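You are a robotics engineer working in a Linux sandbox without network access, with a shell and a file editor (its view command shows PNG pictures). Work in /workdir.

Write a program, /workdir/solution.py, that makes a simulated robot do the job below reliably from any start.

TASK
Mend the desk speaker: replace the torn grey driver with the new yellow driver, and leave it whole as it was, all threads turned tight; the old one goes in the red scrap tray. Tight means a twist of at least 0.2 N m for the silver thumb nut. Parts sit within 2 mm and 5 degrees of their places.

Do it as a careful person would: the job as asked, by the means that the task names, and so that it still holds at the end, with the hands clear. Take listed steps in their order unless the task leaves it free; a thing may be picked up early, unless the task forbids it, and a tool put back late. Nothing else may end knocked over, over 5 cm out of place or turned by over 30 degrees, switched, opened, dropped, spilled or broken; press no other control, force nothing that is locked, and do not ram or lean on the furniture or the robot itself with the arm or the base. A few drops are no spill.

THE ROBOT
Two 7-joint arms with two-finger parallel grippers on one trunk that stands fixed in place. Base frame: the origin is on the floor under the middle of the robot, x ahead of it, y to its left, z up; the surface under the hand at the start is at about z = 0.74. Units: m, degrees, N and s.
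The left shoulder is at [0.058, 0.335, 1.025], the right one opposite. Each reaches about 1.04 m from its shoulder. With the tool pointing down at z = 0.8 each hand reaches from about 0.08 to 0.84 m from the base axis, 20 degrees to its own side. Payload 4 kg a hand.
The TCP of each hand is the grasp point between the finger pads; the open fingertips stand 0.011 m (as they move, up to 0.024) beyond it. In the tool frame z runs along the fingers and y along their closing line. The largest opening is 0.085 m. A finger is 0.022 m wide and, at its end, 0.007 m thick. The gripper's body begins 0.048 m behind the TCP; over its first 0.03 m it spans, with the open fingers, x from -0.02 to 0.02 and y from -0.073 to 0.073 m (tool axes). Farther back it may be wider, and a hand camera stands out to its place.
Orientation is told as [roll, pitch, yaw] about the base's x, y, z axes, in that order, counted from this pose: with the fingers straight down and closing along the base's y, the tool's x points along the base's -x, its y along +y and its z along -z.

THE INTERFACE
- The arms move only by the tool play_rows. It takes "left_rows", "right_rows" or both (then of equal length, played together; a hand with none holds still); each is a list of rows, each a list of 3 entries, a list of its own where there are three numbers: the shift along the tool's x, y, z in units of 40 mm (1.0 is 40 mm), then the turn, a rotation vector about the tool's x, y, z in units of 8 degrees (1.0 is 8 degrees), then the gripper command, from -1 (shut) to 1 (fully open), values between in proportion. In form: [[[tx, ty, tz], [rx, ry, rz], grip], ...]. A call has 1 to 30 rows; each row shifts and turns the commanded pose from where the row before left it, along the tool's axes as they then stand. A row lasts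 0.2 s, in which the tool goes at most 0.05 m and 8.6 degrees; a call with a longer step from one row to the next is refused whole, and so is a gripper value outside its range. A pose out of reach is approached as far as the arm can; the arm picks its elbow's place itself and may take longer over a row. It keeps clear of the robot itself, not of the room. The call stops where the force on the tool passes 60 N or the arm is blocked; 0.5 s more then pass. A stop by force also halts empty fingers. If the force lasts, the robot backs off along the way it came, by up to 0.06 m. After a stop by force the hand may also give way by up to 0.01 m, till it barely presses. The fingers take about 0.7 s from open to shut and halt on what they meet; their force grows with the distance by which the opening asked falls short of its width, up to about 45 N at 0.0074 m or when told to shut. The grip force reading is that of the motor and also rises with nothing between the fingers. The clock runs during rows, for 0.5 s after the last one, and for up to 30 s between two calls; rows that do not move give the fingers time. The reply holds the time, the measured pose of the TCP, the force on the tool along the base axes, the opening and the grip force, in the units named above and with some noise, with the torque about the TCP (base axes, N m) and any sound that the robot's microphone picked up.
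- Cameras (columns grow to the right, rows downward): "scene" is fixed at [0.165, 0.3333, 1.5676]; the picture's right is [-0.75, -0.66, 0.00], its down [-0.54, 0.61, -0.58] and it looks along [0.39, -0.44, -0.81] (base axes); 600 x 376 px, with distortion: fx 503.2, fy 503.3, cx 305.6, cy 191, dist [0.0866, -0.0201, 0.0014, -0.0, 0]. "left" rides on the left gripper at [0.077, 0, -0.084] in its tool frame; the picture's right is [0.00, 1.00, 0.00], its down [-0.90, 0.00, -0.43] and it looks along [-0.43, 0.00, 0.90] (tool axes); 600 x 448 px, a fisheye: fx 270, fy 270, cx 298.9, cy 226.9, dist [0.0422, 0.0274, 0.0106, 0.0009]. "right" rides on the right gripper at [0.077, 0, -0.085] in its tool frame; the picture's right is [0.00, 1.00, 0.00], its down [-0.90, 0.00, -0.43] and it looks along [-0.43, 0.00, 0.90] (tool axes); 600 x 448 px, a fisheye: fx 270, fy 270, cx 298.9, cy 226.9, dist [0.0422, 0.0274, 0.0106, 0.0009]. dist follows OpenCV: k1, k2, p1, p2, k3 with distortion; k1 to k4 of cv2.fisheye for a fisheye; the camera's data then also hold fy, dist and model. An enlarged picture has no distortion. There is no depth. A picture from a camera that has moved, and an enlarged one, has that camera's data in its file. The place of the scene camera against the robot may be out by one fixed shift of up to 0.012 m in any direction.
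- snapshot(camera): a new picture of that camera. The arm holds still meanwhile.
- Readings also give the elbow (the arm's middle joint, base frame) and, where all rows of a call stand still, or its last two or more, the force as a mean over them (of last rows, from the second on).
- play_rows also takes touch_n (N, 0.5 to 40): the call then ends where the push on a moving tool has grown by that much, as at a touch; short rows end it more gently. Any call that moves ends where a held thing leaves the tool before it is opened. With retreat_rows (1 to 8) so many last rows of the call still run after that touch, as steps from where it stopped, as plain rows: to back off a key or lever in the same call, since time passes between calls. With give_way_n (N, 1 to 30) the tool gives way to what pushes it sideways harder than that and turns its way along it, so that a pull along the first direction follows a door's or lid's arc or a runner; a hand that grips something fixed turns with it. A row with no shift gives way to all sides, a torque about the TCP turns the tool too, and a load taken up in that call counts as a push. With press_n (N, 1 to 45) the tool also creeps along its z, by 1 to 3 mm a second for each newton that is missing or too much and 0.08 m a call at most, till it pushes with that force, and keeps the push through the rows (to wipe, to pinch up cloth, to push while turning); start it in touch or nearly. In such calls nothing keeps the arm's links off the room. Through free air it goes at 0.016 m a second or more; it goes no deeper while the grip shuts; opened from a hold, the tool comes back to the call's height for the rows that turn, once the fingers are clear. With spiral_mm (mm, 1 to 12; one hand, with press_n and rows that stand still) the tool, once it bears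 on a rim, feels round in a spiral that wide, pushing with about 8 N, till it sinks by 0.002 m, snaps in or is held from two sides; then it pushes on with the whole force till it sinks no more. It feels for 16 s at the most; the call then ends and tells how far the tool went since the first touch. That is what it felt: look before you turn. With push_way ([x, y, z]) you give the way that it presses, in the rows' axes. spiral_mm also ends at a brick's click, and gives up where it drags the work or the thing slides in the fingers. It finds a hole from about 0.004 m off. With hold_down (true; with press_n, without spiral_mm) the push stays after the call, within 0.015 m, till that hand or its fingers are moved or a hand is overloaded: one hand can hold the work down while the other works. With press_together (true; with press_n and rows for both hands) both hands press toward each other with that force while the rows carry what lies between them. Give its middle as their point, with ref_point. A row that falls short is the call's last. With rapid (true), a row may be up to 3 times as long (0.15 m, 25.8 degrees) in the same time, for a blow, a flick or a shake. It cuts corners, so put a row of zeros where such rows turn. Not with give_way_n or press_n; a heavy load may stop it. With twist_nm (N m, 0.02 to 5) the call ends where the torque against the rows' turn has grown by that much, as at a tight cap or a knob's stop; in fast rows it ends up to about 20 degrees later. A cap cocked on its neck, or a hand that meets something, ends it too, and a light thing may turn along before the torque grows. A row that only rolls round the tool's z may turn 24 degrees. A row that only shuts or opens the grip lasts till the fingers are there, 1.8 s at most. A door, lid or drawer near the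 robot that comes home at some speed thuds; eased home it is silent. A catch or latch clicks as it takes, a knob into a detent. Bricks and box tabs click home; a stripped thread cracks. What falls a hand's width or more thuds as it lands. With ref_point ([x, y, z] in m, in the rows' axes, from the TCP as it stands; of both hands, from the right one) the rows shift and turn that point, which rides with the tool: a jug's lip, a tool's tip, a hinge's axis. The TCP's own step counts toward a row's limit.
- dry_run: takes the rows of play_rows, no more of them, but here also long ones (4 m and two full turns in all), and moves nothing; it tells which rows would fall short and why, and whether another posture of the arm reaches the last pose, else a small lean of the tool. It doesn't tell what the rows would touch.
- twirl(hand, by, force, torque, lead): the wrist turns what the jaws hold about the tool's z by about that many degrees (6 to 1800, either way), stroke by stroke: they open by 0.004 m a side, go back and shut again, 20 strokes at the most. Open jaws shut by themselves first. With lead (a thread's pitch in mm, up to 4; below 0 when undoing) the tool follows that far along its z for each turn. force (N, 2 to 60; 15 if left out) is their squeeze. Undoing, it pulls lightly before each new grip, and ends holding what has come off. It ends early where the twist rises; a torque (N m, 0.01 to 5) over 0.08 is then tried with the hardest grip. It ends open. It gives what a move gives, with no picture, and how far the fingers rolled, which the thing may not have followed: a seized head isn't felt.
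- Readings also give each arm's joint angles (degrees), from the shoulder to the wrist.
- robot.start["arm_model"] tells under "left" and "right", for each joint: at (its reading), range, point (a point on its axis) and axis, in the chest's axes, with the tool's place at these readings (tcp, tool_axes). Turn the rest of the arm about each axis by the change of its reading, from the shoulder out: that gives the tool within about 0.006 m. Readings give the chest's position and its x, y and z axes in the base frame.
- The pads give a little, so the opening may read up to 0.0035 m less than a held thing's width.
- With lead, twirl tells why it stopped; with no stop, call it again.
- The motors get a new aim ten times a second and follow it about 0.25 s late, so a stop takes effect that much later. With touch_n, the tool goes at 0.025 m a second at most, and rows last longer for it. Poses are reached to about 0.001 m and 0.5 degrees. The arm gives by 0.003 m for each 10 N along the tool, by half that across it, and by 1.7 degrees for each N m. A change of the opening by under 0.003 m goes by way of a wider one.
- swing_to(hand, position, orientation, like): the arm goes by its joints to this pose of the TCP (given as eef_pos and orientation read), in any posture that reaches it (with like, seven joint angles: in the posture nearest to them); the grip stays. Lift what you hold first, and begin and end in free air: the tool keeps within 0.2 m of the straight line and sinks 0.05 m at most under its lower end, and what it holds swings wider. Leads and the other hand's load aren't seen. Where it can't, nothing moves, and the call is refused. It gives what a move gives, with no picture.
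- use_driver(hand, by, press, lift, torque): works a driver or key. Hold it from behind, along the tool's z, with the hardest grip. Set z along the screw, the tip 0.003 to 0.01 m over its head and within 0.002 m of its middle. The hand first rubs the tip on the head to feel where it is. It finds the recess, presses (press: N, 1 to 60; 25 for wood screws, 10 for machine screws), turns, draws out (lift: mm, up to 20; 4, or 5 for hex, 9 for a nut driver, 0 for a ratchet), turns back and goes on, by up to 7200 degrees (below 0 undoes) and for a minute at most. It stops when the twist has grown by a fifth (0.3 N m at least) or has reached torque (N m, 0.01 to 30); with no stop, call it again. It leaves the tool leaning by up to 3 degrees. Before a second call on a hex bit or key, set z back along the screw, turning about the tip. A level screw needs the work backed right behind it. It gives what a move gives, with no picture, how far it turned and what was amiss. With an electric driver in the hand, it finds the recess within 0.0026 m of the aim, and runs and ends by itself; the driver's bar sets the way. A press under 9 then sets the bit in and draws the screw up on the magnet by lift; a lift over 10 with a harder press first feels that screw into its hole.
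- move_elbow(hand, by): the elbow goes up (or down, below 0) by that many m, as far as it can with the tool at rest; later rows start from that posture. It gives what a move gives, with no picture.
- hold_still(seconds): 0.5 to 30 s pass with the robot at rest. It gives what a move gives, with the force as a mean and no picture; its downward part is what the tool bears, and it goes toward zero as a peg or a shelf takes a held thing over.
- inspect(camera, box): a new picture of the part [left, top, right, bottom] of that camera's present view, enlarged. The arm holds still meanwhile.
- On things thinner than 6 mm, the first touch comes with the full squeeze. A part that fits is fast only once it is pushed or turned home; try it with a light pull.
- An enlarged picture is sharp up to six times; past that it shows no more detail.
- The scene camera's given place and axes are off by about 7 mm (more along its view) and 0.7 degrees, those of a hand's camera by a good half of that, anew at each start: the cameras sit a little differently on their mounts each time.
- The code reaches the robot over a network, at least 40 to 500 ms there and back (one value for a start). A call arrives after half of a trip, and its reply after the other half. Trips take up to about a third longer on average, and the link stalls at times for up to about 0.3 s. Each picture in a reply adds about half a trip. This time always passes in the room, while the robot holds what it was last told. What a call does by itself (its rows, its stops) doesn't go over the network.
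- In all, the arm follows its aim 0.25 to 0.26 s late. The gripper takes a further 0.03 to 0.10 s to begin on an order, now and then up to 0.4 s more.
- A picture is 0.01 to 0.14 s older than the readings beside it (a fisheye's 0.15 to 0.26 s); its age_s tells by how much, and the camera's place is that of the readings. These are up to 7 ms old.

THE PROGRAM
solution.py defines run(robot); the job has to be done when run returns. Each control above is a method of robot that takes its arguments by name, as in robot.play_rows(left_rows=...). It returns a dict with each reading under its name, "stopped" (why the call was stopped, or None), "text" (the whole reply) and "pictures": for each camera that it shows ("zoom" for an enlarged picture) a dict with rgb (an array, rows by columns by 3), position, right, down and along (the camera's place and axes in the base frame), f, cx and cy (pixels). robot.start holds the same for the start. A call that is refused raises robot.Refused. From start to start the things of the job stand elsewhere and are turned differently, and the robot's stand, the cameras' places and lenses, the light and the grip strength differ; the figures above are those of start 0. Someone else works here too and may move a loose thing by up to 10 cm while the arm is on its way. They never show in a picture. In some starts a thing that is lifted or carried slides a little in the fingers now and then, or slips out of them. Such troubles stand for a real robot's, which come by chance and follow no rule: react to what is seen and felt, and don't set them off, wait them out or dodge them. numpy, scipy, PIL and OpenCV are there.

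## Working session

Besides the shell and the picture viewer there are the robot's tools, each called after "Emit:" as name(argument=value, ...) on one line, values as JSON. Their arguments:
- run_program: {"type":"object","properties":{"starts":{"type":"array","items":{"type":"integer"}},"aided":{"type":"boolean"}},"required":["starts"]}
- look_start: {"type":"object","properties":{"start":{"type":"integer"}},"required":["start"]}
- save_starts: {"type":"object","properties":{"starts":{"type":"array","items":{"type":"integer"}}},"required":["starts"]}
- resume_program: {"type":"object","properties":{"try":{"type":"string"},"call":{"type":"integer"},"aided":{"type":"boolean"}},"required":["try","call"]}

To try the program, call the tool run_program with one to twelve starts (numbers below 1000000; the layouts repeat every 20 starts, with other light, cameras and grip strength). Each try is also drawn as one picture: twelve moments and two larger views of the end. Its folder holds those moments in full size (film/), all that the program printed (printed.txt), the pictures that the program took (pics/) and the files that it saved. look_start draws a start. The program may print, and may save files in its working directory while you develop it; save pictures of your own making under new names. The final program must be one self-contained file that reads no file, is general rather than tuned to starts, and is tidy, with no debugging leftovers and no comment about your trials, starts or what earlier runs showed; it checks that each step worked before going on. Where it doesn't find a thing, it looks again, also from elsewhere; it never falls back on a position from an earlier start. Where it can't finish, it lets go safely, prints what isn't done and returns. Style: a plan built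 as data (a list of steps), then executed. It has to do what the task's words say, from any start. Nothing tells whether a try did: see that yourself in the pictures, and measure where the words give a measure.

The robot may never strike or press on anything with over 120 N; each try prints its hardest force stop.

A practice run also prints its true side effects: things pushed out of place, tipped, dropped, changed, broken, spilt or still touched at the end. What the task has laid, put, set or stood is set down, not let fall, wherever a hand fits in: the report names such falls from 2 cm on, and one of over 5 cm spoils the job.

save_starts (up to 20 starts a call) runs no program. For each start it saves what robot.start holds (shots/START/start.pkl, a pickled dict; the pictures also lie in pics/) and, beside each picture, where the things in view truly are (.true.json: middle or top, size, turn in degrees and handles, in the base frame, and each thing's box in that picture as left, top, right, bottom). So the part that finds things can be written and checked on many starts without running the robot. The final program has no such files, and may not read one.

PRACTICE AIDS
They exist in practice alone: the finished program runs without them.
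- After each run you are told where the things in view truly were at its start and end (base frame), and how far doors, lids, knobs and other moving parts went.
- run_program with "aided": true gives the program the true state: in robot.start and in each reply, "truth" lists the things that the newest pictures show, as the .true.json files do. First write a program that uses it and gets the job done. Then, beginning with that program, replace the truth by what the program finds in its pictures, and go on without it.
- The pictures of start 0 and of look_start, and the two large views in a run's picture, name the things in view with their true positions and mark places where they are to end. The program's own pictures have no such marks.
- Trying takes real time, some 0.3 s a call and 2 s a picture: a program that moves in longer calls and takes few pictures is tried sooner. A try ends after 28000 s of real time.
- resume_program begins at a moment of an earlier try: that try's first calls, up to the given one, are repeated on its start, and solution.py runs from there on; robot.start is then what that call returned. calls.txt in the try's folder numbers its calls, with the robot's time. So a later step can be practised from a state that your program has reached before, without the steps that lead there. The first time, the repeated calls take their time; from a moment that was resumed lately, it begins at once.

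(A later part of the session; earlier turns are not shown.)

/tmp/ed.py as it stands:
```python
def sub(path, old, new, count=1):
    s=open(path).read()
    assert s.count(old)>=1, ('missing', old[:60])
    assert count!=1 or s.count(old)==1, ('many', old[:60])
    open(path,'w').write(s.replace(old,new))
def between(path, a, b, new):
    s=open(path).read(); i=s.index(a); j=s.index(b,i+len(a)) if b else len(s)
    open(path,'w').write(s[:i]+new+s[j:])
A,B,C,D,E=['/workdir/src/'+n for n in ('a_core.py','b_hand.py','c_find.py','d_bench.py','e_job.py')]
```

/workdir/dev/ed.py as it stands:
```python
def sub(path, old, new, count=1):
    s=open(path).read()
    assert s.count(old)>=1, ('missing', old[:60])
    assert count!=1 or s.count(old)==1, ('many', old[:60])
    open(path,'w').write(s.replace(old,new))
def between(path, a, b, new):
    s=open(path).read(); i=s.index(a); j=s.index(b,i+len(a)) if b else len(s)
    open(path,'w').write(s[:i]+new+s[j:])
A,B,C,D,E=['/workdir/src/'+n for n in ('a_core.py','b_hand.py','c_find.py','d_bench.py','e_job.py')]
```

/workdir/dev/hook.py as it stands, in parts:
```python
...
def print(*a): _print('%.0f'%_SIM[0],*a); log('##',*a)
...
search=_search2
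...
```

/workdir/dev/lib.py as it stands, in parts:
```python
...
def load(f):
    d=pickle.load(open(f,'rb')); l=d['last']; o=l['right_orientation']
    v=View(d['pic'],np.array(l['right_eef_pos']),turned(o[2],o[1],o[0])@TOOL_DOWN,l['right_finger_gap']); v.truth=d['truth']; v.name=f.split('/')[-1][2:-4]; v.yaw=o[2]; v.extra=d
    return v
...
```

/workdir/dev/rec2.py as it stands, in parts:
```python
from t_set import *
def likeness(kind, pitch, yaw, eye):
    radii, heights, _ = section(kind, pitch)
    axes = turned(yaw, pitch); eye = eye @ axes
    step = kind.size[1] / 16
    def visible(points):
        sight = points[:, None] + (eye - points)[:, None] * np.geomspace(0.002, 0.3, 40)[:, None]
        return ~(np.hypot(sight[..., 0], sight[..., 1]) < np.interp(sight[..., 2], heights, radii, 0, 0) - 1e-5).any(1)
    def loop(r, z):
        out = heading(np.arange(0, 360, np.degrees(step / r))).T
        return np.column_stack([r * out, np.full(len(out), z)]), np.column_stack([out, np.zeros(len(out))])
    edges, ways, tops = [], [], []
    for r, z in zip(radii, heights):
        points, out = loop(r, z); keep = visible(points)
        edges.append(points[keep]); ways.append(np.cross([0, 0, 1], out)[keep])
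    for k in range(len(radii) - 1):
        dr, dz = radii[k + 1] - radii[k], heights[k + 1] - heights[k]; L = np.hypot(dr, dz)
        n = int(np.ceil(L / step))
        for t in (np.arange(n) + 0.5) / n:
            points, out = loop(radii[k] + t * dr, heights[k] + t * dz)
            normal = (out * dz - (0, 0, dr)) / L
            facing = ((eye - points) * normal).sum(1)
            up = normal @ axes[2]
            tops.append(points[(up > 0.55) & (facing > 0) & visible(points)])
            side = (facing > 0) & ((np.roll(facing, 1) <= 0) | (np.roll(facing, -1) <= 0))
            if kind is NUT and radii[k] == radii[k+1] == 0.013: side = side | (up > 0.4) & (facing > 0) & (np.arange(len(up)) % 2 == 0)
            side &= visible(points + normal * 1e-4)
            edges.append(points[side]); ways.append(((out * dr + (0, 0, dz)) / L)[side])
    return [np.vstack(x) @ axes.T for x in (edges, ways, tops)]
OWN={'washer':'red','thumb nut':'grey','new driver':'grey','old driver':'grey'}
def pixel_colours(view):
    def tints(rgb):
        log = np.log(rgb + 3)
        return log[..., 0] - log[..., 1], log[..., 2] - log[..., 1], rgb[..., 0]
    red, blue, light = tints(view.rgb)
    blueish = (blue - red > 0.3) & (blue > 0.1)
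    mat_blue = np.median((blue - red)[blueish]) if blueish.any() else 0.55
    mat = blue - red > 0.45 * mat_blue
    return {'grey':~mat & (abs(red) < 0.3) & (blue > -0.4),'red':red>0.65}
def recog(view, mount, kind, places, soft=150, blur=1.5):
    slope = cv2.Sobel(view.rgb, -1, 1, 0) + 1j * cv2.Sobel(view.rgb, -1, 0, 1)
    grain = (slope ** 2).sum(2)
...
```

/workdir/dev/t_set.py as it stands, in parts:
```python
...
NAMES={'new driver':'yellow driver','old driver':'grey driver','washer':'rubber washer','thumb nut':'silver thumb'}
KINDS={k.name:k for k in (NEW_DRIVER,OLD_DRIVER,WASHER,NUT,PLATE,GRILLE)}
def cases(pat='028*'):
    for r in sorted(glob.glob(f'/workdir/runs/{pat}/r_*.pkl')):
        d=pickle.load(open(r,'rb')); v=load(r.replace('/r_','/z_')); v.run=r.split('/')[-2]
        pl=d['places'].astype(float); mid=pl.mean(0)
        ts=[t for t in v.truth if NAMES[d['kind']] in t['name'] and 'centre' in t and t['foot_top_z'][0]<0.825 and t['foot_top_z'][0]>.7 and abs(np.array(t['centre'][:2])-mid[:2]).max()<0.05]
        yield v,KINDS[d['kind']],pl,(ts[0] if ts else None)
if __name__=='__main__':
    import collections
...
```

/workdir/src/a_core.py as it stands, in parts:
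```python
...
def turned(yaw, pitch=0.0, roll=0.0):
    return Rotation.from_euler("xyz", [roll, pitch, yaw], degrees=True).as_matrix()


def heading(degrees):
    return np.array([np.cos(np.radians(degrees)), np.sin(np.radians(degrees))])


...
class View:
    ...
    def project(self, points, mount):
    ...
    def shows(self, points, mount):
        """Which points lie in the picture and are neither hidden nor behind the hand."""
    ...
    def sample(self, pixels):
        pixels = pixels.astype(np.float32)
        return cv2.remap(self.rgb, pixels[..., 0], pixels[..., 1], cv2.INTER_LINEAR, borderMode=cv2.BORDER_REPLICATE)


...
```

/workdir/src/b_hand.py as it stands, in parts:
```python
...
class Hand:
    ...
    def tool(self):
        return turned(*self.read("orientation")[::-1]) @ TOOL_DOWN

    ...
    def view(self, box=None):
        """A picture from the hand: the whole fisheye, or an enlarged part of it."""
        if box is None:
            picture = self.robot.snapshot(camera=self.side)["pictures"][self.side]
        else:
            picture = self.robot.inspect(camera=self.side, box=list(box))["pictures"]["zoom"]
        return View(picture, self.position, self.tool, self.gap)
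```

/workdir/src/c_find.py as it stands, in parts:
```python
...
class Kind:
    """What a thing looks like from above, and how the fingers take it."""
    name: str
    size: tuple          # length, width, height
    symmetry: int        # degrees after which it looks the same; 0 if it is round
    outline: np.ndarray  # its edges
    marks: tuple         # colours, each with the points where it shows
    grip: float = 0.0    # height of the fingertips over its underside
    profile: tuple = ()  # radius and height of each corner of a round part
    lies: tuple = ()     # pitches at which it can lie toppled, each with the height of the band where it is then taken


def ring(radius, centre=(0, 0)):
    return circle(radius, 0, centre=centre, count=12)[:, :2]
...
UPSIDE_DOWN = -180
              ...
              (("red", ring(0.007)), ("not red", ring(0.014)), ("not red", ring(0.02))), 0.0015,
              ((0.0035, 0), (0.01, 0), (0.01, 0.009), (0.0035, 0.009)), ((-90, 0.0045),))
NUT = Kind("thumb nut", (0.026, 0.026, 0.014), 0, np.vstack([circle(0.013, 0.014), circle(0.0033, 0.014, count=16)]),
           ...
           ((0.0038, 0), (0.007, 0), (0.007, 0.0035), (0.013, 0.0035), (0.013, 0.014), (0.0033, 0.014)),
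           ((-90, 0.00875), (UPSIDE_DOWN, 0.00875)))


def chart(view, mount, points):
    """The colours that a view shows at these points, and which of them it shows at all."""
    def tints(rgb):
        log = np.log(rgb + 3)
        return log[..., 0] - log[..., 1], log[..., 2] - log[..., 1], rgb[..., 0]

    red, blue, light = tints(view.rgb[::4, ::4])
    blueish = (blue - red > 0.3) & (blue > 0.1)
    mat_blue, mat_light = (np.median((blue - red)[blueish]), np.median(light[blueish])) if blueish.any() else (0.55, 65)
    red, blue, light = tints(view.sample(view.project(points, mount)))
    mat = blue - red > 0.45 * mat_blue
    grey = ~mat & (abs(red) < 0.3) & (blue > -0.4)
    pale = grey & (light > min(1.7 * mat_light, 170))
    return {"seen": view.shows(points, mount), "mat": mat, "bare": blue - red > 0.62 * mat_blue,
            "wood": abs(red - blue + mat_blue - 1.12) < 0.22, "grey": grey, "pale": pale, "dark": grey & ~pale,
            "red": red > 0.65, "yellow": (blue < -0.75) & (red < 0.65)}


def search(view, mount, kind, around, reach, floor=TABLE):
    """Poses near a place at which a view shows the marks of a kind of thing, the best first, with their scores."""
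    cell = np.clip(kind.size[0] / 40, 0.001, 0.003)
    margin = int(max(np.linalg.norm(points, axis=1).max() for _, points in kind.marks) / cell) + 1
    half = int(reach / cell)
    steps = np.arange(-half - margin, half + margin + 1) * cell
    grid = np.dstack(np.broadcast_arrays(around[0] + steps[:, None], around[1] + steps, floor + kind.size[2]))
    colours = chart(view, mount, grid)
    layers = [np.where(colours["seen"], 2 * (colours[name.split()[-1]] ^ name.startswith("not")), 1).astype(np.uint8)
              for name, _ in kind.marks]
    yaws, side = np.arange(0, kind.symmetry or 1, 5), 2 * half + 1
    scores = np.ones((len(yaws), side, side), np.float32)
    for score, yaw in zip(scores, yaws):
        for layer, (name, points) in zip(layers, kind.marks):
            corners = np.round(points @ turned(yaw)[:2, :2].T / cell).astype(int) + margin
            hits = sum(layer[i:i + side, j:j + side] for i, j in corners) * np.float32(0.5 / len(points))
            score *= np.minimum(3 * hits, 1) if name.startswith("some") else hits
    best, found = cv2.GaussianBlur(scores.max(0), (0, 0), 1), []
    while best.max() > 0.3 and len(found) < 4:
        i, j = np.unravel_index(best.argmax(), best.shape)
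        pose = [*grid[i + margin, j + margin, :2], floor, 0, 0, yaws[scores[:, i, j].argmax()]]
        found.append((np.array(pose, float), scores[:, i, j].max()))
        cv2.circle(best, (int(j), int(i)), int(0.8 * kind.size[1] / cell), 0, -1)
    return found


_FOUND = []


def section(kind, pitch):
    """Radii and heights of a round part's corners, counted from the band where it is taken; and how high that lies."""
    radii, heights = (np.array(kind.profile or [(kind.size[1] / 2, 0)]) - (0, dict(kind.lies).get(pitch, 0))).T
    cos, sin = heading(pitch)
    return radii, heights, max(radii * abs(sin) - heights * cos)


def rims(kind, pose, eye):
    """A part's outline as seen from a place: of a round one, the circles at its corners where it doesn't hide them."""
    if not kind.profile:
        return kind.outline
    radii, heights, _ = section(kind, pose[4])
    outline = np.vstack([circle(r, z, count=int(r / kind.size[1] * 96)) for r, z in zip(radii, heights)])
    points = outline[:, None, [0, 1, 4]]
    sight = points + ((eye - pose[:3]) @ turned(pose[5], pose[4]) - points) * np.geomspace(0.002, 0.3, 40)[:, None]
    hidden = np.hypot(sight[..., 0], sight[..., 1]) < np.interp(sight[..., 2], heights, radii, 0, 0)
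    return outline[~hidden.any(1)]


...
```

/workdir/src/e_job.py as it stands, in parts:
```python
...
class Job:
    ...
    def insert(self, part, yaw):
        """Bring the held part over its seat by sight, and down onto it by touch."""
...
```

```bash
cd /workdir/dev; cat > rep.py <<'E'
import pickle,numpy as np,sys
np.set_printoptions(precision=2,suppress=True,linewidth=170)
R=pickle.load(open('/tmp/R.pkl','rb'))
neg={}
for r,k,t,f,dt in R:
    n=r.split('/')[-2][9:]+'/'+r.split('r_')[-1][:3]
    if t:
        b=f[f[:,0].argmax()]
        print(n,k[:5],'t',t['tilt'],'got',b[8],'err %.0f'%(np.hypot(*(b[4:6]-t['centre'][:2]))*1e3),'score',f[:,0],'e',f[:,1],'c',f[:,2])
    else:
        for x in f: neg.setdefault((k,x[8]),[]).append((round(x[0],2),n,tuple(np.round(x[4:7],2).tolist())))
for k,v in neg.items(): print(k,len(v),[(float(a),b,c) for a,b,c in sorted(v)[::-1][:4]])
E
python3 rep.py
```

```text
0/067 new d t 180 got -180.0 err 1 score [0.36 0.24 0.74] e [0.58 0.28 0.74] c [0.63 0.83 1.  ]
0/098 new d t 180 got -180.0 err 0 score [0.34 0.27 0.76] e [0.51 0.28 0.76] c [0.66 0.97 1.  ]
0/132 new d t 180 got -180.0 err 0 score [0.3  0.23 0.74] e [0.54 0.31 0.74] c [0.55 0.72 1.  ]
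0/146 new d t 180 got -180.0 err 0 score [0.33 0.26 0.77] e [0.57 0.27 0.77] c [0.58 0.97 1.  ]
0/203 new d t 180 got -180.0 err 1 score [0.39 0.36 0.79] e [0.57 0.36 0.79] c [0.68 0.99 1.  ]
0/254 new d t 180 got -180.0 err 0 score [0.33 0.25 0.76] e [0.54 0.26 0.76] c [0.6  0.97 1.  ]
0/274 new d t 180 got -180.0 err 1 score [0.36 0.26 0.69] e [0.51 0.26 0.69] c [0.7 1.  1. ]
0/305 new d t 180 got -180.0 err 2 score [0.32 0.3  0.77] e [0.49 0.3  0.77] c [0.66 0.99 1.  ]
0/395 thumb t 0 got 0.0 err 1 score [0.78 0.22 0.52] e [0.78 0.23 0.52] c [1.   0.93 1.  ]
0/415 thumb t 0 got 0.0 err 0 score [0.85 0.3  0.52] e [0.85 0.32 0.53] c [1.   0.94 0.99]
0/593 thumb t 0 got 0.0 err 0 score [0.78 0.22 0.52] e [0.78 0.23 0.52] c [0.99 0.95 1.  ]
0/656 washe t 90 got -90.0 err 2 score [0.41 0.65] e [0.52 0.65] c [0.79 1.  ]
12/064 new d t 180 got -180.0 err 1 score [0.3  0.27 0.65] e [0.47 0.28 0.69] c [0.65 0.96 0.94]
12/078 new d t 180 got -180.0 err 0 score [0.29 0.26 0.69] e [0.48 0.27 0.69] c [0.61 0.96 1.  ]
12/092 new d t 180 got -180.0 err 1 score [0.32 0.26 0.65] e [0.53 0.35 0.65] c [0.61 0.73 1.  ]
12/140 new d t 180 got -180.0 err 1 score [0.3  0.26 0.73] e [0.5  0.33 0.73] c [0.59 0.8  1.  ]
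12/163 new d t 180 got -180.0 err 1 score [0.32 0.26 0.66] e [0.52 0.26 0.66] c [0.62 0.98 1.  ]
12/177 new d t 180 got -180.0 err 0 score [0.3  0.26 0.69] e [0.5  0.31 0.69] c [0.6  0.83 1.  ]
12/223 new d t 180 got -180.0 err 0 score [0.28 0.26 0.71] e [0.54 0.3  0.71] c [0.53 0.84 1.  ]
12/342 thumb t 90 got -90.0 err 1 score [0.19 0.36 0.15] e [0.19 0.42 0.15] c [1.   0.85 0.99]
12/397 thumb t 90 got -90.0 err 2 score [0.14 0.45 0.14] e [0.14 0.48 0.33] c [1.   0.94 0.42]
12/434 thumb t 90 got -90.0 err 2 score [0.19 0.46 0.15] e [0.19 0.49 0.34] c [0.97 0.93 0.43]
12/497 thumb t 90 got -90.0 err 1 score [0.24 0.41 0.19] e [0.25 0.44 0.2 ] c [0.96 0.93 0.97]
12/547 thumb t 90 got -90.0 err 2 score [0.21 0.39 0.15] e [0.21 0.42 0.15] c [0.98 0.93 0.98]
17/062 new d t 180 got -180.0 err 1 score [0.22 0.21 0.69] e [0.44 0.23 0.7 ] c [0.5  0.9  0.99]
17/076 new d t 180 got -180.0 err 1 score [0.24 0.21 0.6 ] e [0.47 0.23 0.64] c [0.52 0.9  0.93]
17/113 new d t 180 got -180.0 err 0 score [0.24 0.22 0.73] e [0.46 0.23 0.74] c [0.52 0.94 0.99]
17/164 new d t 180 got -180.0 err 0 score [0.24 0.22 0.72] e [0.47 0.24 0.72] c [0.52 0.93 1.  ]
17/263 new d t 180 got -180.0 err 1 score [0.24 0.2  0.56] e [0.47 0.22 0.65] c [0.5  0.91 0.86]
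17/277 new d t 180 got -180.0 err 0 score [0.25 0.21 0.65] e [0.49 0.24 0.69] c [0.5  0.9  0.95]
17/314 new d t 180 got -180.0 err 1 score [0.24 0.22 0.7 ] e [0.47 0.24 0.7 ] c [0.5  0.94 1.  ]
17/418 thumb t 180 got 0.0 err 1 score [0.72 0.28 0.69] e [0.77 0.31 0.69] c [0.94 0.91 1.  ]
17/474 thumb t 90 got -90.0 err 2 score [0.22 0.42 0.17] e [0.22 0.45 0.18] c [1.   0.95 0.98]
17/522 thumb t 90 got -90.0 err 2 score [0.3  0.36 0.22] e [0.3  0.39 0.22] c [1.   0.92 1.  ]
17/559 thumb t 90 got -90.0 err 2 score [0.25 0.4  0.18] e [0.25 0.43 0.18] c [1.   0.92 1.  ]
17/608 thumb t 90 got -90.0 err 2 score [0.22 0.39 0.18] e [0.22 0.43 0.18] c [0.99 0.9  1.  ]
17/644 thumb t 90 got -90.0 err 2 score [0.22 0.36 0.19] e [0.22 0.39 0.19] c [1.   0.92 1.  ]
17/681 thumb t 90 got -90.0 err 2 score [0.25 0.41 0.21] e [0.25 0.47 0.21] c [1.   0.89 0.99]
('new driver', np.float64(0.0)) 114 [(0.43, '0/138', (0.5, -0.09, 0.83)), (0.43, '0/053', (0.5, -0.09, 0.83)), (0.42, '0/260', (0.52, -0.09, 0.83)), (0.42, '0/175', (0.5, -0.09, 0.83))]
('new driver', np.float64(-68.6)) 114 [(0.44, '0/138', (0.5, -0.09, 0.86)), (0.42, '12/126', (0.65, -0.07, 0.77)), (0.42, '0/175', (0.5, -0.09, 0.86)), (0.42, '0/081', (0.67, -0.23, 0.77))]
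('new driver', np.float64(-180.0)) 114 [(0.39, '0/039', (0.49, 0.05, 0.77)), (0.36, '5/079', (0.37, -0.17, 0.86)), (0.36, '0/087', (0.53, 0.05, 0.77)), (0.35, '0/294', (0.5, 0.05, 0.77))]
('thumb nut', np.float64(0.0)) 121 [(0.57, '0/502', (0.53, -0.13, 0.81)), (0.55, '0/455', (0.53, -0.13, 0.81)), (0.54, '5/393', (0.43, -0.28, 0.81)), (0.54, '12/519', (0.35, -0.25, 0.81))]
('thumb nut', np.float64(-90.0)) 121 [(0.36, '5/320', (0.41, -0.22, 0.84)), (0.36, '5/202', (0.41, -0.21, 0.84)), (0.34, '0/455', (0.54, -0.06, 0.84)), (0.33, '5/342', (0.41, -0.22, 0.84))]
('thumb nut', np.float64(-180.0)) 121 [(0.48, '17/670', (0.45, -0.26, 0.82)), (0.46, '17/585', (0.45, -0.26, 0.82)), (0.46, '12/519', (0.35, -0.25, 0.82)), (0.45, '12/525', (0.35, -0.24, 0.82))]
('washer', np.float64(0.0)) 41 [(0.44, '0/743', (0.5, -0.34, 0.74)), (0.41, '0/749', (0.66, 0.15, 0.74)), (0.37, '12/665', (0.51, 0.05, 0.74)), (0.36, '17/792', (0.56, -0.03, 0.74))]
('washer', np.float64(-90.0)) 41 [(0.62, '12/592', (0.41, -0.05, 0.75)), (0.58, '12/659', (0.41, -0.05, 0.75)), (0.58, '0/743', (0.5, -0.34, 0.75)), (0.56, '17/731', (0.47, 0.04, 0.75))]
```

```bash
cd /workdir/runs; grep -a -A22 'RECOG 330' 028_start12/log.txt | grep -a -v -E 'view|strays' | sed 's/np.float64//g' | cut -c1-190; echo; grep -a -A12 'RECOG 418' 028_start17/log.txt | grep -a -v -E 'view|strays'| sed 's/np.float64//g'| cut -c1-190; echo;  grep -a -A22 'RECOG 450' 028_start17/log.txt | grep -a -v -E 'view|strays'| sed 's/np.float64//g'| cut -c1-190; echo; grep -a -A8 'RECOG 656' 028_start0/log.txt | grep -a -v -E 'view|strays'| sed 's/np.float64//g'| cut -c1-190; echo; grep -a -h -E 'fell short|blocked' 028*/log.txt | grep -a -v '##' | cut -c1-190 | head -12
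```

```text
      RECOG 330_hunt thumb nut [   0.4566   -0.2851    0.7452    0.     -180.        0.    ] share 0.68 [(0, 0, (0.5), (0.73)), (-90, -33, (0.16), (0.45)), (-180, 21, (0.68), (0.83))] true [
331 travel      847.1 [ 0.4682 -0.291   1.0398] y-179 e [-1.8  0.4 -0.2] [-0.1 -0.2  0.2] F [0.7, -0.6, -0.3] T 0.01 g 0.0849 0.0 j7 -26.5 el -0.4408  
      > stops so far: 1
333 travel      850.8 [ 0.4542 -0.2929  0.8965] y-279 e [0.3 0.6 0.5] [-0.1 -0.3  0. ] F [0.3, 0.2, -0.5] T 0.02 g 0.0849 0.0 j7 -99.0 el -0.3016  
      > stops so far: 1
      RECOG 334_hunt thumb nut [   0.4566   -0.2852    0.7452    0.     -180.        0.    ] share 0.71 [(0, -9, (0.38), (0.78)), (-90, -31, (0.23), (0.53)), (-180, 25, (0.71), (0.81))] true
335 travel      854.3 [ 0.4527 -0.2961  0.8959] y-290 e [ 0.3  0.8 -0.1] [ 0.2  0.  -0.2] F [0.2, 0.1, 0.6] T -0.02 g 0.0391 0.0 j7 -107.8 el -0.2962  
      > stops so far: 1
336 take_falle  860.1 [ 0.4529 -0.297   0.7675] y-290 e [ 0.4 -0.3  0.5] [-0.2 -0.   0.2] F [0.3, -0.7, 0.2] T -0.02 g 0.0391 0.1 j7 -47.1 el -0.502  
      > stops so far: 1
337 lift        861.4 [ 0.4529 -0.2968  0.7674] y-290 e [ 0.3 -0.   0.3] [-0.2 -0.   0.1] F [0.3, 1.3, 0.6] T -0.03 g 0.0252 43.4 j7 -47.1 el -0.502  
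      > stops so far: 1
338 travel      866.1 [ 0.3301 -0.1106  0.7773] y-250 e [ 0.1 -0.6 -0.3] [-0.1  0.2 -0.1] F [-0.3, -0.4, -0.6] T -0.02 g 0.0252 43.9 j7 -142.2 el 0.0285  
      > stops so far: 1
339 set_down    867.6 [ 0.3303 -0.1108  0.77  ] y-250 e [ 0.3 -0.6 20.4] [-0.1  0.2 -0.1] F [-0.1, -0.2, 1.3] T 0.02 g 0.0252 43.1 j7 -142.5 el 0.0284 STOP  the force on the tool changed by 
      > stops so far: 1
340 let_go      869.1 [ 0.3298 -0.1106  0.79  ] y-250 e [-0.5  0.2  0. ] [ 0.3 -0.1  0.2] F [-1.2, -0.6, -0.1] T -0.04 g 0.0378 0.1 j7 -142.0 el 0.02  
      > stops so far: 1
341 travel      872.1 [ 0.3366 -0.1288  0.8957] y-264 e [-0.3  0.5 -0.3] [-0.1 -0.1 -0.1] F [0.3, -0.5, 0.4] T -0.05 g 0.0851 0.1 j7 -111.1 el -0.237  
      > stops so far: 1

      RECOG 418_hunt thumb nut [  0.2626  -0.0418   0.753    0.     -90.     280.6218] share 0.67 [(0, -7, (0.4), (0.77)), (-90, 15, (0.67), (0.52)), (-180, 11, (0.6), (0.7))] true [0.319, -
419 travel     1150.0 [ 0.2614 -0.0223  0.896 ] y-158 e [ 0.3 -0.1  0. ] [-0.1  0.3 -0.1] F [0.6, -0.3, -0.9] T -0.01 g 0.0848 0.1 j7 -37.1 el -0.2237  
      RECOG 420_hunt thumb nut [ 0.3152 -0.0464  0.74    0.      0.      0.    ] share 0.38 [(0, -10, (0.38), (0.44)), (-90, -13, (0.35), (0.46)), (-180, -29, (0.25), (0.42))] true [0.319, -
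421 travel     1156.8 [ 0.3349 -0.2827  0.8946] y-280 e [ 0.2  2.4 -1.4] [ 0.1 -0.   0.2] F [0.0, -0.1, -0.2] T 0.01 g 0.0848 0.1 j7 -82.7 el -0.2261  
      RECOG 422_hunt thumb nut [  0.3887  -0.2325   0.753    0.     -90.     150.9551] share 0.31 [(0, -26, (0.17), (0.27)), (-90, -11, (0.31), (0.48)), (-180, -30, (0.25), (0.21))] true [0.
423 travel     1161.3 [ 0.3409 -0.3626  0.8957] y-281 e [-0.   1.7 -0.3] [-0.  -0.1  0.1] F [0.6, -0.2, 0.0] T -0.02 g 0.0848 0.1 j7 -67.8 el -0.2515  
      RECOG 424_hunt thumb nut [  0.3944  -0.4074   0.753    0.     -90.      94.1171] share 0.27 [(0, -25, (0.19), (0.25)), (-90, -22, (0.27), (0.31)), (-180, -44, (0.13), (0.16))] true [0.
425 travel     1166.0 [ 0.4628 -0.2344  0.8966] y-281 e [ 0.2 -0.7  0.6] [-0.  -0.1  0.1] F [0.9, -0.1, 0.2] T -0.04 g 0.0848 0.1 j7 -81.6 el -0.1513  
      RECOG 426_hunt thumb nut [  0.5     -0.2257   0.844    0.     -90.     326.4388] share 0.36 [(0, -32, (0.1), (0.5)), (-90, -8, (0.36), (0.48)), (-180, -31, (0.24), (0.43))] true [0.535

      RECOG 450_hunt thumb nut [  0.2605  -0.0277   0.753    0.     -90.      63.776 ] share 0.72 [(0, -14, (0.32), (0.75)), (-90, 21, (0.72), (0.53)), (-180, -5, (0.45), (0.82))] true [0.31
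451 travel     1226.9 [ 0.2591 -0.0267  0.8958] y-116 e [-1.4  1.  -0.2] [ 0.   0.1 -0.2] F [0.8, 0.1, -0.6] T 0.0 g 0.0394 0.1 j7 -15.5 el -0.2639  
452 take_falle 1232.7 [ 0.2595 -0.0279  0.7704] y-116 e [-0.6 -0.5 -1.2] [-0.   0.1 -0.1] F [-0.1, -0.1, -0.3] T 0.02 g 0.0394 0.1 j7 -28.5 el -0.1835  
453 lift       1234.0 [ 0.2596 -0.0278  0.7706] y-116 e [-0.3 -0.3 -0.7] [ 0.1  0.  -0.2] F [0.2, -0.1, -0.3] T -0.04 g 0.0 34.5 j7 -28.5 el -0.1779  
## dropped inner nut: the fingers haven't closed on the inner nut
454 free_hand  1235.2 [ 0.2596 -0.0278  0.7706] y-116 e [0. 0. 0.] [-0.  0. -0.] F [-0.1, 0.5, -0.6] T 0.02 g 0.0129 0.1 j7 -28.5 el -0.1779  
455 travel     1238.8 [ 0.4737 -0.1942  1.0419] y-166 e [ 3.7 -0.5  1.9] [ 0.1 -0.1  0.1] F [-0.1, -0.7, -0.8] T -0.03 g 0.0129 0.0 j7 -13.2 el -0.3411  
      search cabinet [([0.492, -0.194], 1.0), ([0.393, -0.284], 0.38), ([0.492, -0.32], 0.33)]
      fit 456_vantages cabinet [  0.4925  -0.1936   0.74     0.       0.     233.2656] moved [0.8 0.6 0. ] share 0.99 err [0.5 0.4] z 0.74 yaw -127.0 tilt 0
457 travel     1242.2 [ 0.2607 -0.03    0.8966] y-168 e [ 0.2 -2.3  0.6] [ 0.  -0.1  0.4] F [-0.2, 0.2, -0.3] T -0.01 g 0.0848 0.1 j7 -60.6 el -0.2532  
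      RECOG 458_hunt thumb nut [  0.2288  -0.0323   0.753    0.     -90.     102.0004] share 0.62 [(0, -10, (0.37), (0.39)), (-90, 11, (0.62), (0.52)), (-180, -24, (0.29), (0.38))] true [0.3
459 travel     1247.1 [ 0.4691 -0.0288  1.0381] y-148 e [-0.9 -1.1 -1.9] [-0.1  0.  -0. ] F [-0.7, 0.1, 0.8] T -0.01 g 0.0848 0.0 j7 -18.4 el -0.2732  
461 travel     1250.3 [0.2825 0.0055 0.893 ] y-148 e [ 0.2 -0.2 -3. ] [ 0.1 -0.2  0.1] F [0.2, 0.4, -0.9] T -0.03 g 0.0848 0.0 j7 -45.1 el -0.2353  
      RECOG 462_hunt thumb nut [   0.3188   -0.0451    0.7452    0.     -180.        0.    ] share 0.76 [(0, -2, (0.46), (0.76)), (-90, -13, (0.36), (0.42)), (-180, 31, (0.76), (0.79))] true
463 travel     1255.7 [ 0.3291 -0.0483  0.8952] y-210 e [-0.5  3.  -0.8] [-0.1 -0.1  0. ] F [-0.6, -0.4, 0.2] T 0.0 g 0.0389 0.0 j7 -68.3 el -0.1987  
464 take_falle 1261.7 [ 0.3293 -0.0496  0.7673] y-210 e [-0.2  0.8  0.3] [-0.2  0.1  0.1] F [1.3, -0.3, -0.3] T 0.01 g 0.0389 0.1 j7 -31.0 el -0.199  
465 lift       1263.0 [ 0.3295 -0.05    0.7674] y-210 e [0.1 0.2 0.3] [-0.1  0.1  0.1] F [0.6, -0.9, 0.4] T -0.05 g 0.0249 43.1 j7 -31.0 el -0.199  
466 travel     1267.3 [ 0.4396 -0.0985  0.7797] y-230 e [-0.4  1.5  2.1] [ 0.3 -0.1 -0.1] F [0.8, 0.8, -0.1] T -0.03 g 0.0249 43.0 j7 -117.0 el 0.0482  

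      RECOG 656_hunt washer [  0.4977  -0.3445   0.75     0.     -90.     208.4737] share 0.61 [(0, -13, (0.34), (0.51)), (-90, 10, (0.61), (0.63))] true [0.497, -0.343, 0.749] 121.0 90 2.2s
657 travel     1605.2 [ 0.51   -0.1011  0.8956] y-283 e [-0.6  1.6 -0.4] [-0.1  0.1  0. ] F [0.4, -1.0, 0.4] T -0.01 g 0.0849 0.0 j7 -110.1 el -0.1433  
      RECOG 658_hunt washer [ 0.5217 -0.1251  0.81    0.      0.      0.    ] share 0.27 [(0, -19, (0.27), (0.41)), (-90, -25, (0.21), (0.6))] true [0.516, 0.018, 0.835] -94.0 0 1.7s
659 travel     1608.9 [ 0.5148 -0.0034  0.8941] y-284 e [-0.6 -0.6 -1.9] [0.  0.  0.2] F [0.5, -0.2, -0.3] T 0.01 g 0.0849 0.1 j7 -121.3 el -0.0958  
      RECOG 660_hunt washer [0.512  0.0044 0.831  0.     0.     0.    ] share 0.26 [(0, -21, (0.26), (0.29)), (-90, -25, (0.2), (0.69))] true [0.516, 0.018, 0.835] -94.0 0 1.2s
661 travel     1612.8 [0.609  0.2018 0.8961] y-286 e [-1.  -1.1  0.1] [-0.   0.1 -0.1] F [-1.0, 0.2, 0.4] T 0.02 g 0.0849 0.0 j7 -140.7 el -0.0365  

318 travel      821.9 [0.6089 0.2021 0.8956] y-328 e [ 108.9  586.6 -144.4] [  8.9 -10.7   8.5] F [-0.6, 0.0, 0.3] T -0.04 g 0.0852 0.1 j7 -175.2 el 0.0083 STOP the arm fell short 
523 travel     1314.8 [0.8403 0.0524 0.8894] y-308 e [-43.2 -60.8  -6.6] [-4.5  7.1 -4.8] F [-35.2, -10.7, -2.6] T -2.19 g 0.0854 0.4 j7 -156.6 el -0.14 STOP the arm fell short 
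525 travel     1322.2 [ 0.4731 -0.0716  1.0546] y-148 e [  3.1 -18.8  14.6] [-0.4  1.4  2.4] F [-0.1, 0.7, -0.2] T 0.04 g 0.0854 0.1 j7 -9.2 el -0.2816 STOP the arm fell short 
 79 travel      201.6 [ 0.654  -0.3551  0.9016] y-230 e [-25.8   7.1   5.6] [1.4 2.2 2.7] F [-31.0, 6.3, 11.9] T 1.23 g 0.0846 0.0 j7 -49.5 el -0.3683 STOP the arm fell short 
 81 travel      205.5 [ 0.4982 -0.1823  1.0237] y-168 e [ 28.2   4.  -16.3] [-1.3 -2.4 -2.8] F [-0.2, 0.3, 0.5] T 0.0 g 0.0852 0.0 j7 -17.5 el -0.3263 STOP the arm fell short 
212 travel      539.4 [ 0.6626 -0.4142  0.9212] y-251 e [-57.1  17.   25.2] [2.1 4.4 2.8] F [-3.4, 2.5, 4.6] T 0.09 g 0.0854 0.1 j7 -62.9 el -0.3909 STOP  the arm was blocked (hand on someth
 44 travel      104.7 [0.6616 0.0002 0.9102] y-309 e [-13.5  -5.5  14.2] [-2.1 -0.2 -2.8] F [-29.0, -14.9, 20.8] T -1.38 g 0.0857 0.1 j7 -144.0 el -0.0821 STOP the arm fell short 
 46 travel      110.7 [ 0.4951 -0.2257  1.0141] y-167 e [ 25.1  -5.5 -25.9] [2.  0.  2.8] F [-0.1, 0.1, 0.1] T -0.04 g 0.0851 0.0 j7 -5.3 el -0.3416 STOP the arm fell short 
127 travel      322.7 [ 0.6631 -0.1717  0.8948] y-210 e [-12.7  18.7  -1.2] [1.2 0.9 2.1] F [-27.4, 10.3, 7.0] T 0.86 g 0.0847 0.1 j7 -17.4 el -0.1186 STOP the arm fell short 
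129 travel      326.0 [ 0.4807 -0.2286  1.0397] y-172 e [10.7 -9.1 -0.3] [-1.3 -0.9 -2.2] F [0.3, -0.7, 0.6] T -0.03 g 0.0851 0.1 j7 23.1 el -0.1507 STOP the arm fell short 
```

```bash
cd /workdir; cp -r src bak/src_028; cat > /tmp/e1.py <<'E'
import sys; sys.path.insert(0,'/workdir/dev')
from ed import *
between(C,'def chart(','def search(','''def hues(view, rgb):
    """Names the colours of some pixels of a view; the mat in it tells what the light is like."""
    def tints(rgb):
        log = np.log(rgb + 3)
        return log[..., 0] - log[..., 1], log[..., 2] - log[..., 1], rgb[..., 0]

    red, blue, light = tints(view.rgb[::4, ::4])
    blueish = (blue - red > 0.3) & (blue > 0.1)
    mat_blue, mat_light = (np.median((blue - red)[blueish]), np.median(light[blueish])) if blueish.any() else (0.55, 65)
    red, blue, light = tints(rgb)
    mat = blue - red > 0.45 * mat_blue
    grey = ~mat & (abs(red) < 0.3) & (blue > -0.4)
    pale = grey & (light > min(1.7 * mat_light, 170))
    return {"mat": mat, "bare": blue - red > 0.62 * mat_blue, "wood": abs(red - blue + mat_blue - 1.12) < 0.22,
            "grey": grey, "pale": pale, "dark": grey & ~pale, "red": red > 0.65, "yellow": (blue < -0.75) & (red < 0.65)}


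def chart(view, mount, points):
    """The colours that a view shows at these points, and which of them it shows at all."""
    return {"seen": view.shows(points, mount), **hues(view, view.sample(view.project(points, mount)))}


''')
sub(C,'_FOUND = []\n\n\n','')
between(C,'def rims(',None,'''def likeness(kind, pitch, yaw, eye):
    """What shows of a part's upper side from a place: points on its edges, the ways these run, and points on its faces."""
    axes, up = turned(yaw, pitch), np.array([0.0, 0.0, 1.0])
    if not kind.profile:
        shape = (kind.outline[:, [0, 1, 4]], np.insert(kind.outline[:, [3, 2]] * (-1, 1), 2, 0, 1),
                 np.insert(kind.marks[0][1], 2, kind.size[2], 1))
        return [points @ axes.T for points in shape]
    radii, heights, _ = section(kind, pitch)
    eye, out = eye @ axes, np.insert(heading(np.arange(0, 360, 10)).T, 2, 0, 1)
    edges, ways, faces = [], [], []
    for radius, height, wider, higher in zip(radii, heights, np.diff(radii), np.diff(heights)):
        normal = (out * higher - up * wider) / np.hypot(wider, higher)
        for share in (0, 0.3, 0.7, 1):
            points = out * (radius + share * wider) + up * (height + share * higher)
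            sight = points[:, None] + (eye - points)[:, None] * np.geomspace(0.002, 0.3, 40)[:, None]
            hidden = np.hypot(sight[..., 0], sight[..., 1]) < np.interp(sight[..., 2], heights, radii, 0, 0)
            shown = ~hidden.any(1) & (normal @ axes[2] > 0.4)
            if share % 1:
                faces.append(points[shown & (normal @ axes[2] > 0.55)])
            if share % 1 == 0 or radius == radius + wider == kind.knurl:
                edges.append(points[shown])
                ways.append((0 * out + up if share % 1 else np.cross(up, out))[shown])
    return [np.vstack(points) @ axes.T for points in (edges, ways, faces)]


def recognise(view, mount, kind, places):
    """The pose of a part that lies in any way on one of these places, and how well its edges and its colour are seen.

    The pose of a toppled part is that of the band where it is taken.
    """
    def at(image, points):
        column, row = np.clip(view.project(points, mount) + 0.5, 0, len(image) - 1).astype(int).T
        return image[row, column]

    eye, middle = view.eye(mount), places.mean(0)
    blur = BLUR * np.sqrt(kind.size[1] / 0.026) * view.data["f"] / np.linalg.norm(eye - middle)
    smooth = cv2.GaussianBlur(view.rgb, (0, 0), blur * PRE)
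    grain = ((blur * (cv2.Sobel(smooth, -1, 1, 0) + 1j * cv2.Sobel(smooth, -1, 0, 1))) ** 2).sum(2)
    grain = ndimage.gaussian_filter(grain / (abs(grain) + SOFT), blur)
    own, found = hues(view, view.rgb)[kind.colour], [(-np.inf, 0.0, None)]
    for pitch in (0, *dict(kind.lies)):
        lifted = places + (0, 0, section(kind, pitch)[2])
        for yaw in np.arange(0, 360, 6) if pitch % 180 else np.arange(0, kind.symmetry or 1, 2):
            edges, ways, faces = likeness(kind, pitch, yaw, eye - lifted.mean(0))
            colour = at(own, faces[::len(faces) // 12] + lifted[:, None]).mean(0)
            likely = colour > 0.7
            along = (view.project(middle + edges + 1e-4 * ways, mount) - view.project(middle + edges, mount)) @ [1, -1j]
            scores = -((along / abs(along)) ** 2 @ at(grain, edges + lifted[likely, None])).real / len(edges) * colour[likely]
            if likely.any():
                pose = np.array([*lifted[likely][scores.argmax()], 0, pitch, yaw])
                found.append((len(edges) * (scores.max() - 0.35), scores.max(), pose))
    _FOUND[:] = found
    _, score, pose = max(found, key=lambda match: match[0])
    return pose, score


BLUR, PRE, SOFT, _FOUND = 0.0005, 0.3, 300, []
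''')
sub(C,'''    lies: tuple = ()     # pitches at which it can lie toppled, each with the height of the band where it is then taken
''','''    lies: tuple = ()     # pitches at which it can lie toppled, each with the height of the band where it is then taken
    colour: str = "grey"  # how it looks whichever way it lies
    knurl: float = 0.0   # radius at which it is ribbed
''')
sub(C,'((-90, 0.0045),))','((-90, 0.0045),), "red")')
sub(C,'((-90, 0.00875), (UPSIDE_DOWN, 0.00875)))','((-90, 0.00875), (UPSIDE_DOWN, 0.00875)), knurl=0.013)')
E
python3 /tmp/e1.py; cd dev; cat > rec3.py <<'E'
from t_set import *
import lib
def job(a):
    r,par=a
    lib.BLUR,lib.PRE,lib.SOFT=par
    d=pickle.load(open(r,'rb')); v=load(r.replace('/r_','/z_')); pl=d['places'].astype(float); mid=pl.mean(0)
    ts=[t for t in v.truth if NAMES[d['kind']] in t['name'] and 'centre' in t and t['foot_top_z'][0]<0.825 and t['foot_top_z'][0]>.7 and abs(np.array(t['centre'][:2])-mid[:2]).max()<0.05]
    t0=time.time(); p,s=recognise(v,v.extra['mount'],KINDS[d['kind']],pl)
    per={}
    for m,sc,po in lib._FOUND[1:]:
        if sc>per.get(po[4],(0,-9))[1]: per[po[4]]=(m,sc)
    return r.split('/')[-2][9:]+'/'+r.split('r_')[-1][:3],d['kind'],ts[0] if ts else None,p,s,per,time.time()-t0
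POS='0/067 0/274 12/092 17/076 17/263 5/033 0/375 0/395 0/433 0/654 0/656 12/330 12/334 12/342 12/363 12/397 12/547 17/418 17/450 17/470 17/490 17/522 17/644 5/503'.split()
NEG='0/138 12/126 0/081 0/039 5/079 0/502 5/393 12/519 5/320 5/202 17/670 0/749 12/592 17/731 17/792'.split()
def path(n): a,b=n.split('/'); return glob.glob(f'/workdir/runs/028_start{a}/r_{b}_*.pkl')[0]
if __name__=='__main__':
    from multiprocessing import Pool
    with Pool() as P:
      for par in eval(sys.argv[1]):
        R=P.map(job,[(path(n),par) for n in POS+NEG],1); print(par,'%.1fs'%np.mean([r[-1] for r in R]))
        if len(sys.argv)>2:
            for n,k,t,p,s,per,_ in R: print(n,k[:5],t and t['tilt'],p is not None and (p[4],t and round(np.hypot(*(p[:2]-t['centre'][:2]))*1e3,1)),'%.2f'%s,{int(a):(int(b[0]),round(float(b[1]),2)) for a,b in per.items()})
        else:
            print(' pos',' '.join('%s%d:%.2f%s'%(k[0],t['tilt'],s,'' if abs(p[4]+t['tilt'])<5 else '!') for n,k,t,p,s,per,_ in R if t))
            print(' neg',' '.join('%s%d:%.2f'%(k[0],-p[4],s) for n,k,t,p,s,per,_ in R if not t and p is not None))
E
export OMP_NUM_THREADS=1; time python3 rec3.py '[(0.0005,0.3,300)]' v | sed 's/np.float64//g'
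```

```text
(0.0005, 0.3, 300) 0.8s
0/067 new d 180 ((-180.0), (1.4)) 0.82 {-68: (8, 0.44), -180: (41, 0.82)}
0/274 new d 180 ((-180.0), (2.2)) 0.72 {0: (6, 0.44), -68: (3, 0.39), -180: (32, 0.72)}
12/092 new d 180 ((-180.0), (0.9)) 0.71 {0: (-7, 0.24), -68: (10, 0.49), -180: (29, 0.71)}
17/076 new d 180 ((-180.0), (1.4)) 0.68 {0: (-20, 0.07), -68: (0, 0.35), -180: (26, 0.68)}
17/263 new d 180 ((-180.0), (0.6)) 0.69 {-68: (5, 0.42), -180: (27, 0.69)}
5/033 new d 180 ((-180.0), (1.0)) 0.79 {0: (3, 0.39), -68: (23, 0.61), -180: (38, 0.79)}
0/375 thumb 0 ((0.0), (0.8)) 0.92 {0: (41, 0.92), -90: (0, 0.34), -180: (17, 0.49)}
0/395 thumb 0 ((0.0), (0.6)) 0.85 {0: (35, 0.85), -90: (-3, 0.3), -180: (11, 0.44)}
0/433 thumb 0 ((0.0), (0.8)) 0.87 {0: (37, 0.87), -90: (-2, 0.31), -180: (14, 0.46)}
0/654 washe 90 ((-90.0), (2.0)) 0.78 {0: (-10, 0.21), -90: (11, 0.78)}
0/656 washe 90 ((-90.0), (1.5)) 0.81 {0: (-4, 0.29), -90: (11, 0.81)}
12/330 thumb 180 ((-180.0), (0.8)) 0.87 {0: (32, 0.8), -90: (-3, 0.3), -180: (64, 0.87)}
12/334 thumb 180 ((-180.0), (0.5)) 0.82 {0: (34, 0.83), -90: (-2, 0.31), -180: (59, 0.82)}
12/342 thumb 90 ((-90.0), (2.4)) 0.61 {0: (-13, 0.16), -90: (16, 0.61), -180: (-21, 0.18)}
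12/363 thumb 90 ((-90.0), (2.4)) 0.65 {0: (-13, 0.17), -90: (19, 0.65), -180: (-24, 0.16)}
12/397 thumb 90 ((-90.0), (2.1)) 0.67 {0: (-11, 0.19), -90: (20, 0.67), -180: (-26, 0.14)}
12/547 thumb 90 ((-90.0), (1.8)) 0.63 {0: (-13, 0.16), -90: (18, 0.63), -180: (-29, 0.12)}
17/418 thumb 180 ((-180.0), (0.5)) 0.70 {0: (32, 0.8), -90: (0, 0.36), -180: (43, 0.7)}
17/450 thumb 180 ((-180.0), (0.1)) 0.88 {0: (31, 0.79), -90: (2, 0.39), -180: (65, 0.88)}
17/470 thumb 90 ((-90.0), (2.1)) 0.63 {0: (-13, 0.16), -90: (18, 0.63), -180: (-30, 0.11)}
17/490 thumb 90 ((-90.0), (2.8)) 0.65 {0: (-13, 0.16), -90: (19, 0.65), -180: (-25, 0.15)}
17/522 thumb 90 ((-90.0), (3.1)) 0.65 {0: (-11, 0.18), -90: (19, 0.65), -180: (-17, 0.21)}
17/644 thumb 90 ((-90.0), (1.8)) 0.59 {0: (-15, 0.14), -90: (15, 0.59), -180: (-24, 0.15)}
5/503 washe 0 ((0.0), (0.4)) 0.82 {0: (33, 0.82), -90: (2, 0.45)}
0/138 new d None ((-68.6), None) 0.53 {0: (9, 0.49), -68: (11, 0.53), -180: (9, 0.48)}
12/126 new d None ((-68.6), None) 0.56 {0: (-8, 0.23), -68: (18, 0.56), -180: (-11, 0.22)}
0/081 new d None ((-68.6), None) 0.47 {0: (-10, 0.21), -68: (10, 0.47), -180: (-8, 0.25)}
0/039 new d None ((-68.6), None) 0.58 {0: (-4, 0.29), -68: (15, 0.58), -180: (13, 0.53)}
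5/079 new d None ((-180.0), None) 0.56 {0: (0, 0.35), -68: (10, 0.52), -180: (15, 0.56)}
0/502 thumb None ((0.0), None) 0.49 {0: (10, 0.49), -90: (6, 0.43), -180: (5, 0.4)}
5/393 thumb None ((0.0), None) 0.51 {0: (11, 0.51), -90: (4, 0.4), -180: (0, 0.34)}
12/519 thumb None ((-180.0), None) 0.44 {0: (7, 0.46), -90: (0, 0.36), -180: (11, 0.44)}
5/320 thumb None ((-90.0), None) 0.46 {0: (8, 0.47), -90: (8, 0.46), -180: (0, 0.35)}
5/202 thumb None ((-90.0), None) 0.46 {0: (8, 0.47), -90: (8, 0.46), -180: (4, 0.39)}
17/670 thumb None ((-180.0), None) 0.47 {0: (7, 0.46), -90: (3, 0.4), -180: (15, 0.47)}
0/749 washe None ((-90.0), None) 0.62 {0: (-3, 0.31), -90: (7, 0.62)}
12/592 washe None ((-90.0), None) 0.89 {0: (-10, 0.2), -90: (14, 0.89)}
17/731 washe None ((-90.0), None) 0.78 {0: (-16, 0.13), -90: (11, 0.78)}
17/792 washe None ((-90.0), None) 0.83 {0: (-10, 0.21), -90: (12, 0.83)}
real	0m16.321s
user	0m30.793s
sys	0m0.390s
```

```bash
cd /workdir/dev; export OMP_NUM_THREADS=1; time python3 rec3.py '[(0.0005,0.3,1000),(0.0005,0.6,300),(0.0005,1,300),(0.00035,0.6,100),(0.0007,0.5,500),(0.0005,0.3,100)]' | sed 's/np.float64//g'
```

```text
(0.0005, 0.3, 1000) 0.8s
 pos n180:0.69 n180:0.59 n180:0.60 n180:0.53 n180:0.55 n180:0.71 t0:0.90 t0:0.81 t0:0.82 w90:0.73 w90:0.76 t180:0.84 t180:0.78 t90:0.56 t90:0.61 t90:0.60 t90:0.58 t180:0.66 t180:0.86 t90:0.57 t90:0.60 t90:0.59 t90:0.52 w0:0.77
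 neg n68:0.52 n68:0.50 n68:0.45 n68:0.56 n180:0.51 t90:0.41 t0:0.41 t0:0.38 t90:0.44 t90:0.44 t90:0.37 w90:0.48 w90:0.76 w90:0.65 w90:0.73
(0.0005, 0.6, 300) 0.8s
 pos n180:0.83 n180:0.74 n180:0.73 n180:0.68 n180:0.69 n180:0.80 t0:0.93 t0:0.88 t0:0.89 w90:0.77 w90:0.80 t180:0.87 t180:0.83 t90:0.60 t90:0.65 t90:0.66 t90:0.65 t180:0.71 t180:0.87 t90:0.64 t90:0.65 t90:0.65 t90:0.58 w0:0.84
 neg n68:0.53 n68:0.60 n68:0.49 n68:0.61 n180:0.58 t0:0.51 t0:0.52 t180:0.46 t0:0.49 t0:0.49 t180:0.48 w90:0.62 w90:0.89 w90:0.79 w90:0.84
(0.0005, 1, 300) 0.8s
 pos n180:0.82 n180:0.74 n180:0.72 n180:0.66 n180:0.66 n180:0.79 t0:0.95 t0:0.91 t0:0.91 w90:0.76 w90:0.79 t180:0.86 t180:0.83 t90:0.62 t90:0.65 t90:0.67 t90:0.67 t180:0.74 t180:0.85 t90:0.66 t90:0.65 t90:0.64 t90:0.59 w0:0.86
 neg n68:0.51 n68:0.61 n68:0.51 n180:0.59 n180:0.59 t0:0.52 t0:0.53 t180:0.46 t0:0.52 t0:0.53 t180:0.49 w90:0.62 w90:0.89 w90:0.79 w90:0.84
(0.00035, 0.6, 100) 0.8s
 pos n180:0.88 n180:0.77 n180:0.78 n180:0.73 n180:0.74 n180:0.85 t0:0.96 t0:0.91 t0:0.92 w90:0.80 w90:0.84 t180:0.90 t180:0.86 t90:0.63 t90:0.70 t90:0.70 t90:0.66 t180:0.72 t180:0.89 t90:0.68 t90:0.71 t90:0.68 t90:0.63 w0:0.88
 neg n68:0.52 n68:0.59 n68:0.51 n68:0.62 n180:0.60 t0:0.56 t0:0.56 t180:0.49 t0:0.51 t180:0.44 t180:0.52 w90:0.68 w90:0.92 w90:0.83 w90:0.87
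(0.0007, 0.5, 500) 0.7s
 pos n180:0.80 n180:0.73 n180:0.71 n180:0.68 n180:0.69 n180:0.78 t0:0.89 t0:0.83 t0:0.84 w90:0.73 w90:0.76 t180:0.84 t180:0.81 t90:0.57 t90:0.59 t90:0.62 t90:0.64 t180:0.69 t180:0.84 t90:0.61 t90:0.60 t90:0.62 t90:0.55 w0:0.78
 neg n68:0.53 n68:0.59 n68:0.47 n180:0.56 n180:0.58 t0:0.51 t0:0.51 t180:0.44 t0:0.48 t0:0.50 t180:0.49 w90:0.63 w90:0.89 w90:0.78 w90:0.83
(0.0005, 0.3, 100) 0.7s
 pos n180:0.89 n180:0.80 n180:0.77 n180:0.77 n180:0.77 n180:0.83 t0:0.93 t0:0.87 t0:0.88 w90:0.79 w90:0.83 t180:0.88 t180:0.84 t90:0.63 t90:0.67 t90:0.70 t90:0.66 t180:0.71 t180:0.88 t90:0.67 t90:0.67 t90:0.69 t90:0.62 w0:0.84
 neg n68:0.52 n68:0.60 n68:0.48 n68:0.60 n180:0.59 t0:0.59 t0:0.57 t180:0.50 t0:0.51 t0:0.51 t180:0.56 w90:0.75 w90:0.95 w90:0.86 w90:0.89
real	1m33.357s
user	3m0.302s
sys	0m1.838s
```

```bash
cd /workdir/dev; python3 - <<'E'
from lib import *
seen=set()
for f in sorted(glob.glob('/workdir/runs/028_start0/z_0[0-2]*.pkl'))+sorted(glob.glob('/workdir/runs/027_start0/z_0[0-2]*.pkl')):
    v=load(f); k=round(v.data['f'])
    if k in seen: continue
    seen.add(k); print(v.name,v.data['rgb'].shape,v.data['f'],v.data['cx'],v.data['cy'],v.data.get('model'),(v.tool.T@v.axes).T.round(3).tolist(),v.extra['mount'])
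E
```

```text
003_vantages (448, 600, 3) 270.0 298.9 226.9 fisheye [[-0.001, 1.0, -0.002], [-0.903, -0.002, -0.43], [-0.43, 0.002, 0.903]] [0. 0. 0. 0. 0. 0.]
005_calibrate (600, 600, 3) 357.6 297.3 357.1 None [[-0.0, 1.0, -0.003], [-0.903, -0.001, -0.429], [-0.429, 0.003, 0.903]] [0. 0. 0. 0. 0. 0.]
013_above_lying (600, 600, 3) 445.8 297.1 292.4 None [[-0.001, 1.0, 0.002], [-0.903, 0.0, -0.429], [-0.429, -0.002, 0.903]] [ 0.0009  0.0011 -0.0072  0.3153 -0.3677  0.1255]
025_hunt (600, 600, 3) 690.1 296.4 366.9 None [[-0.001, 1.0, 0.001], [-0.903, 0.0, -0.429], [-0.429, -0.001, 0.903]] [ 0.0009  0.0011 -0.0072  0.3153 -0.3677  0.1255]
```

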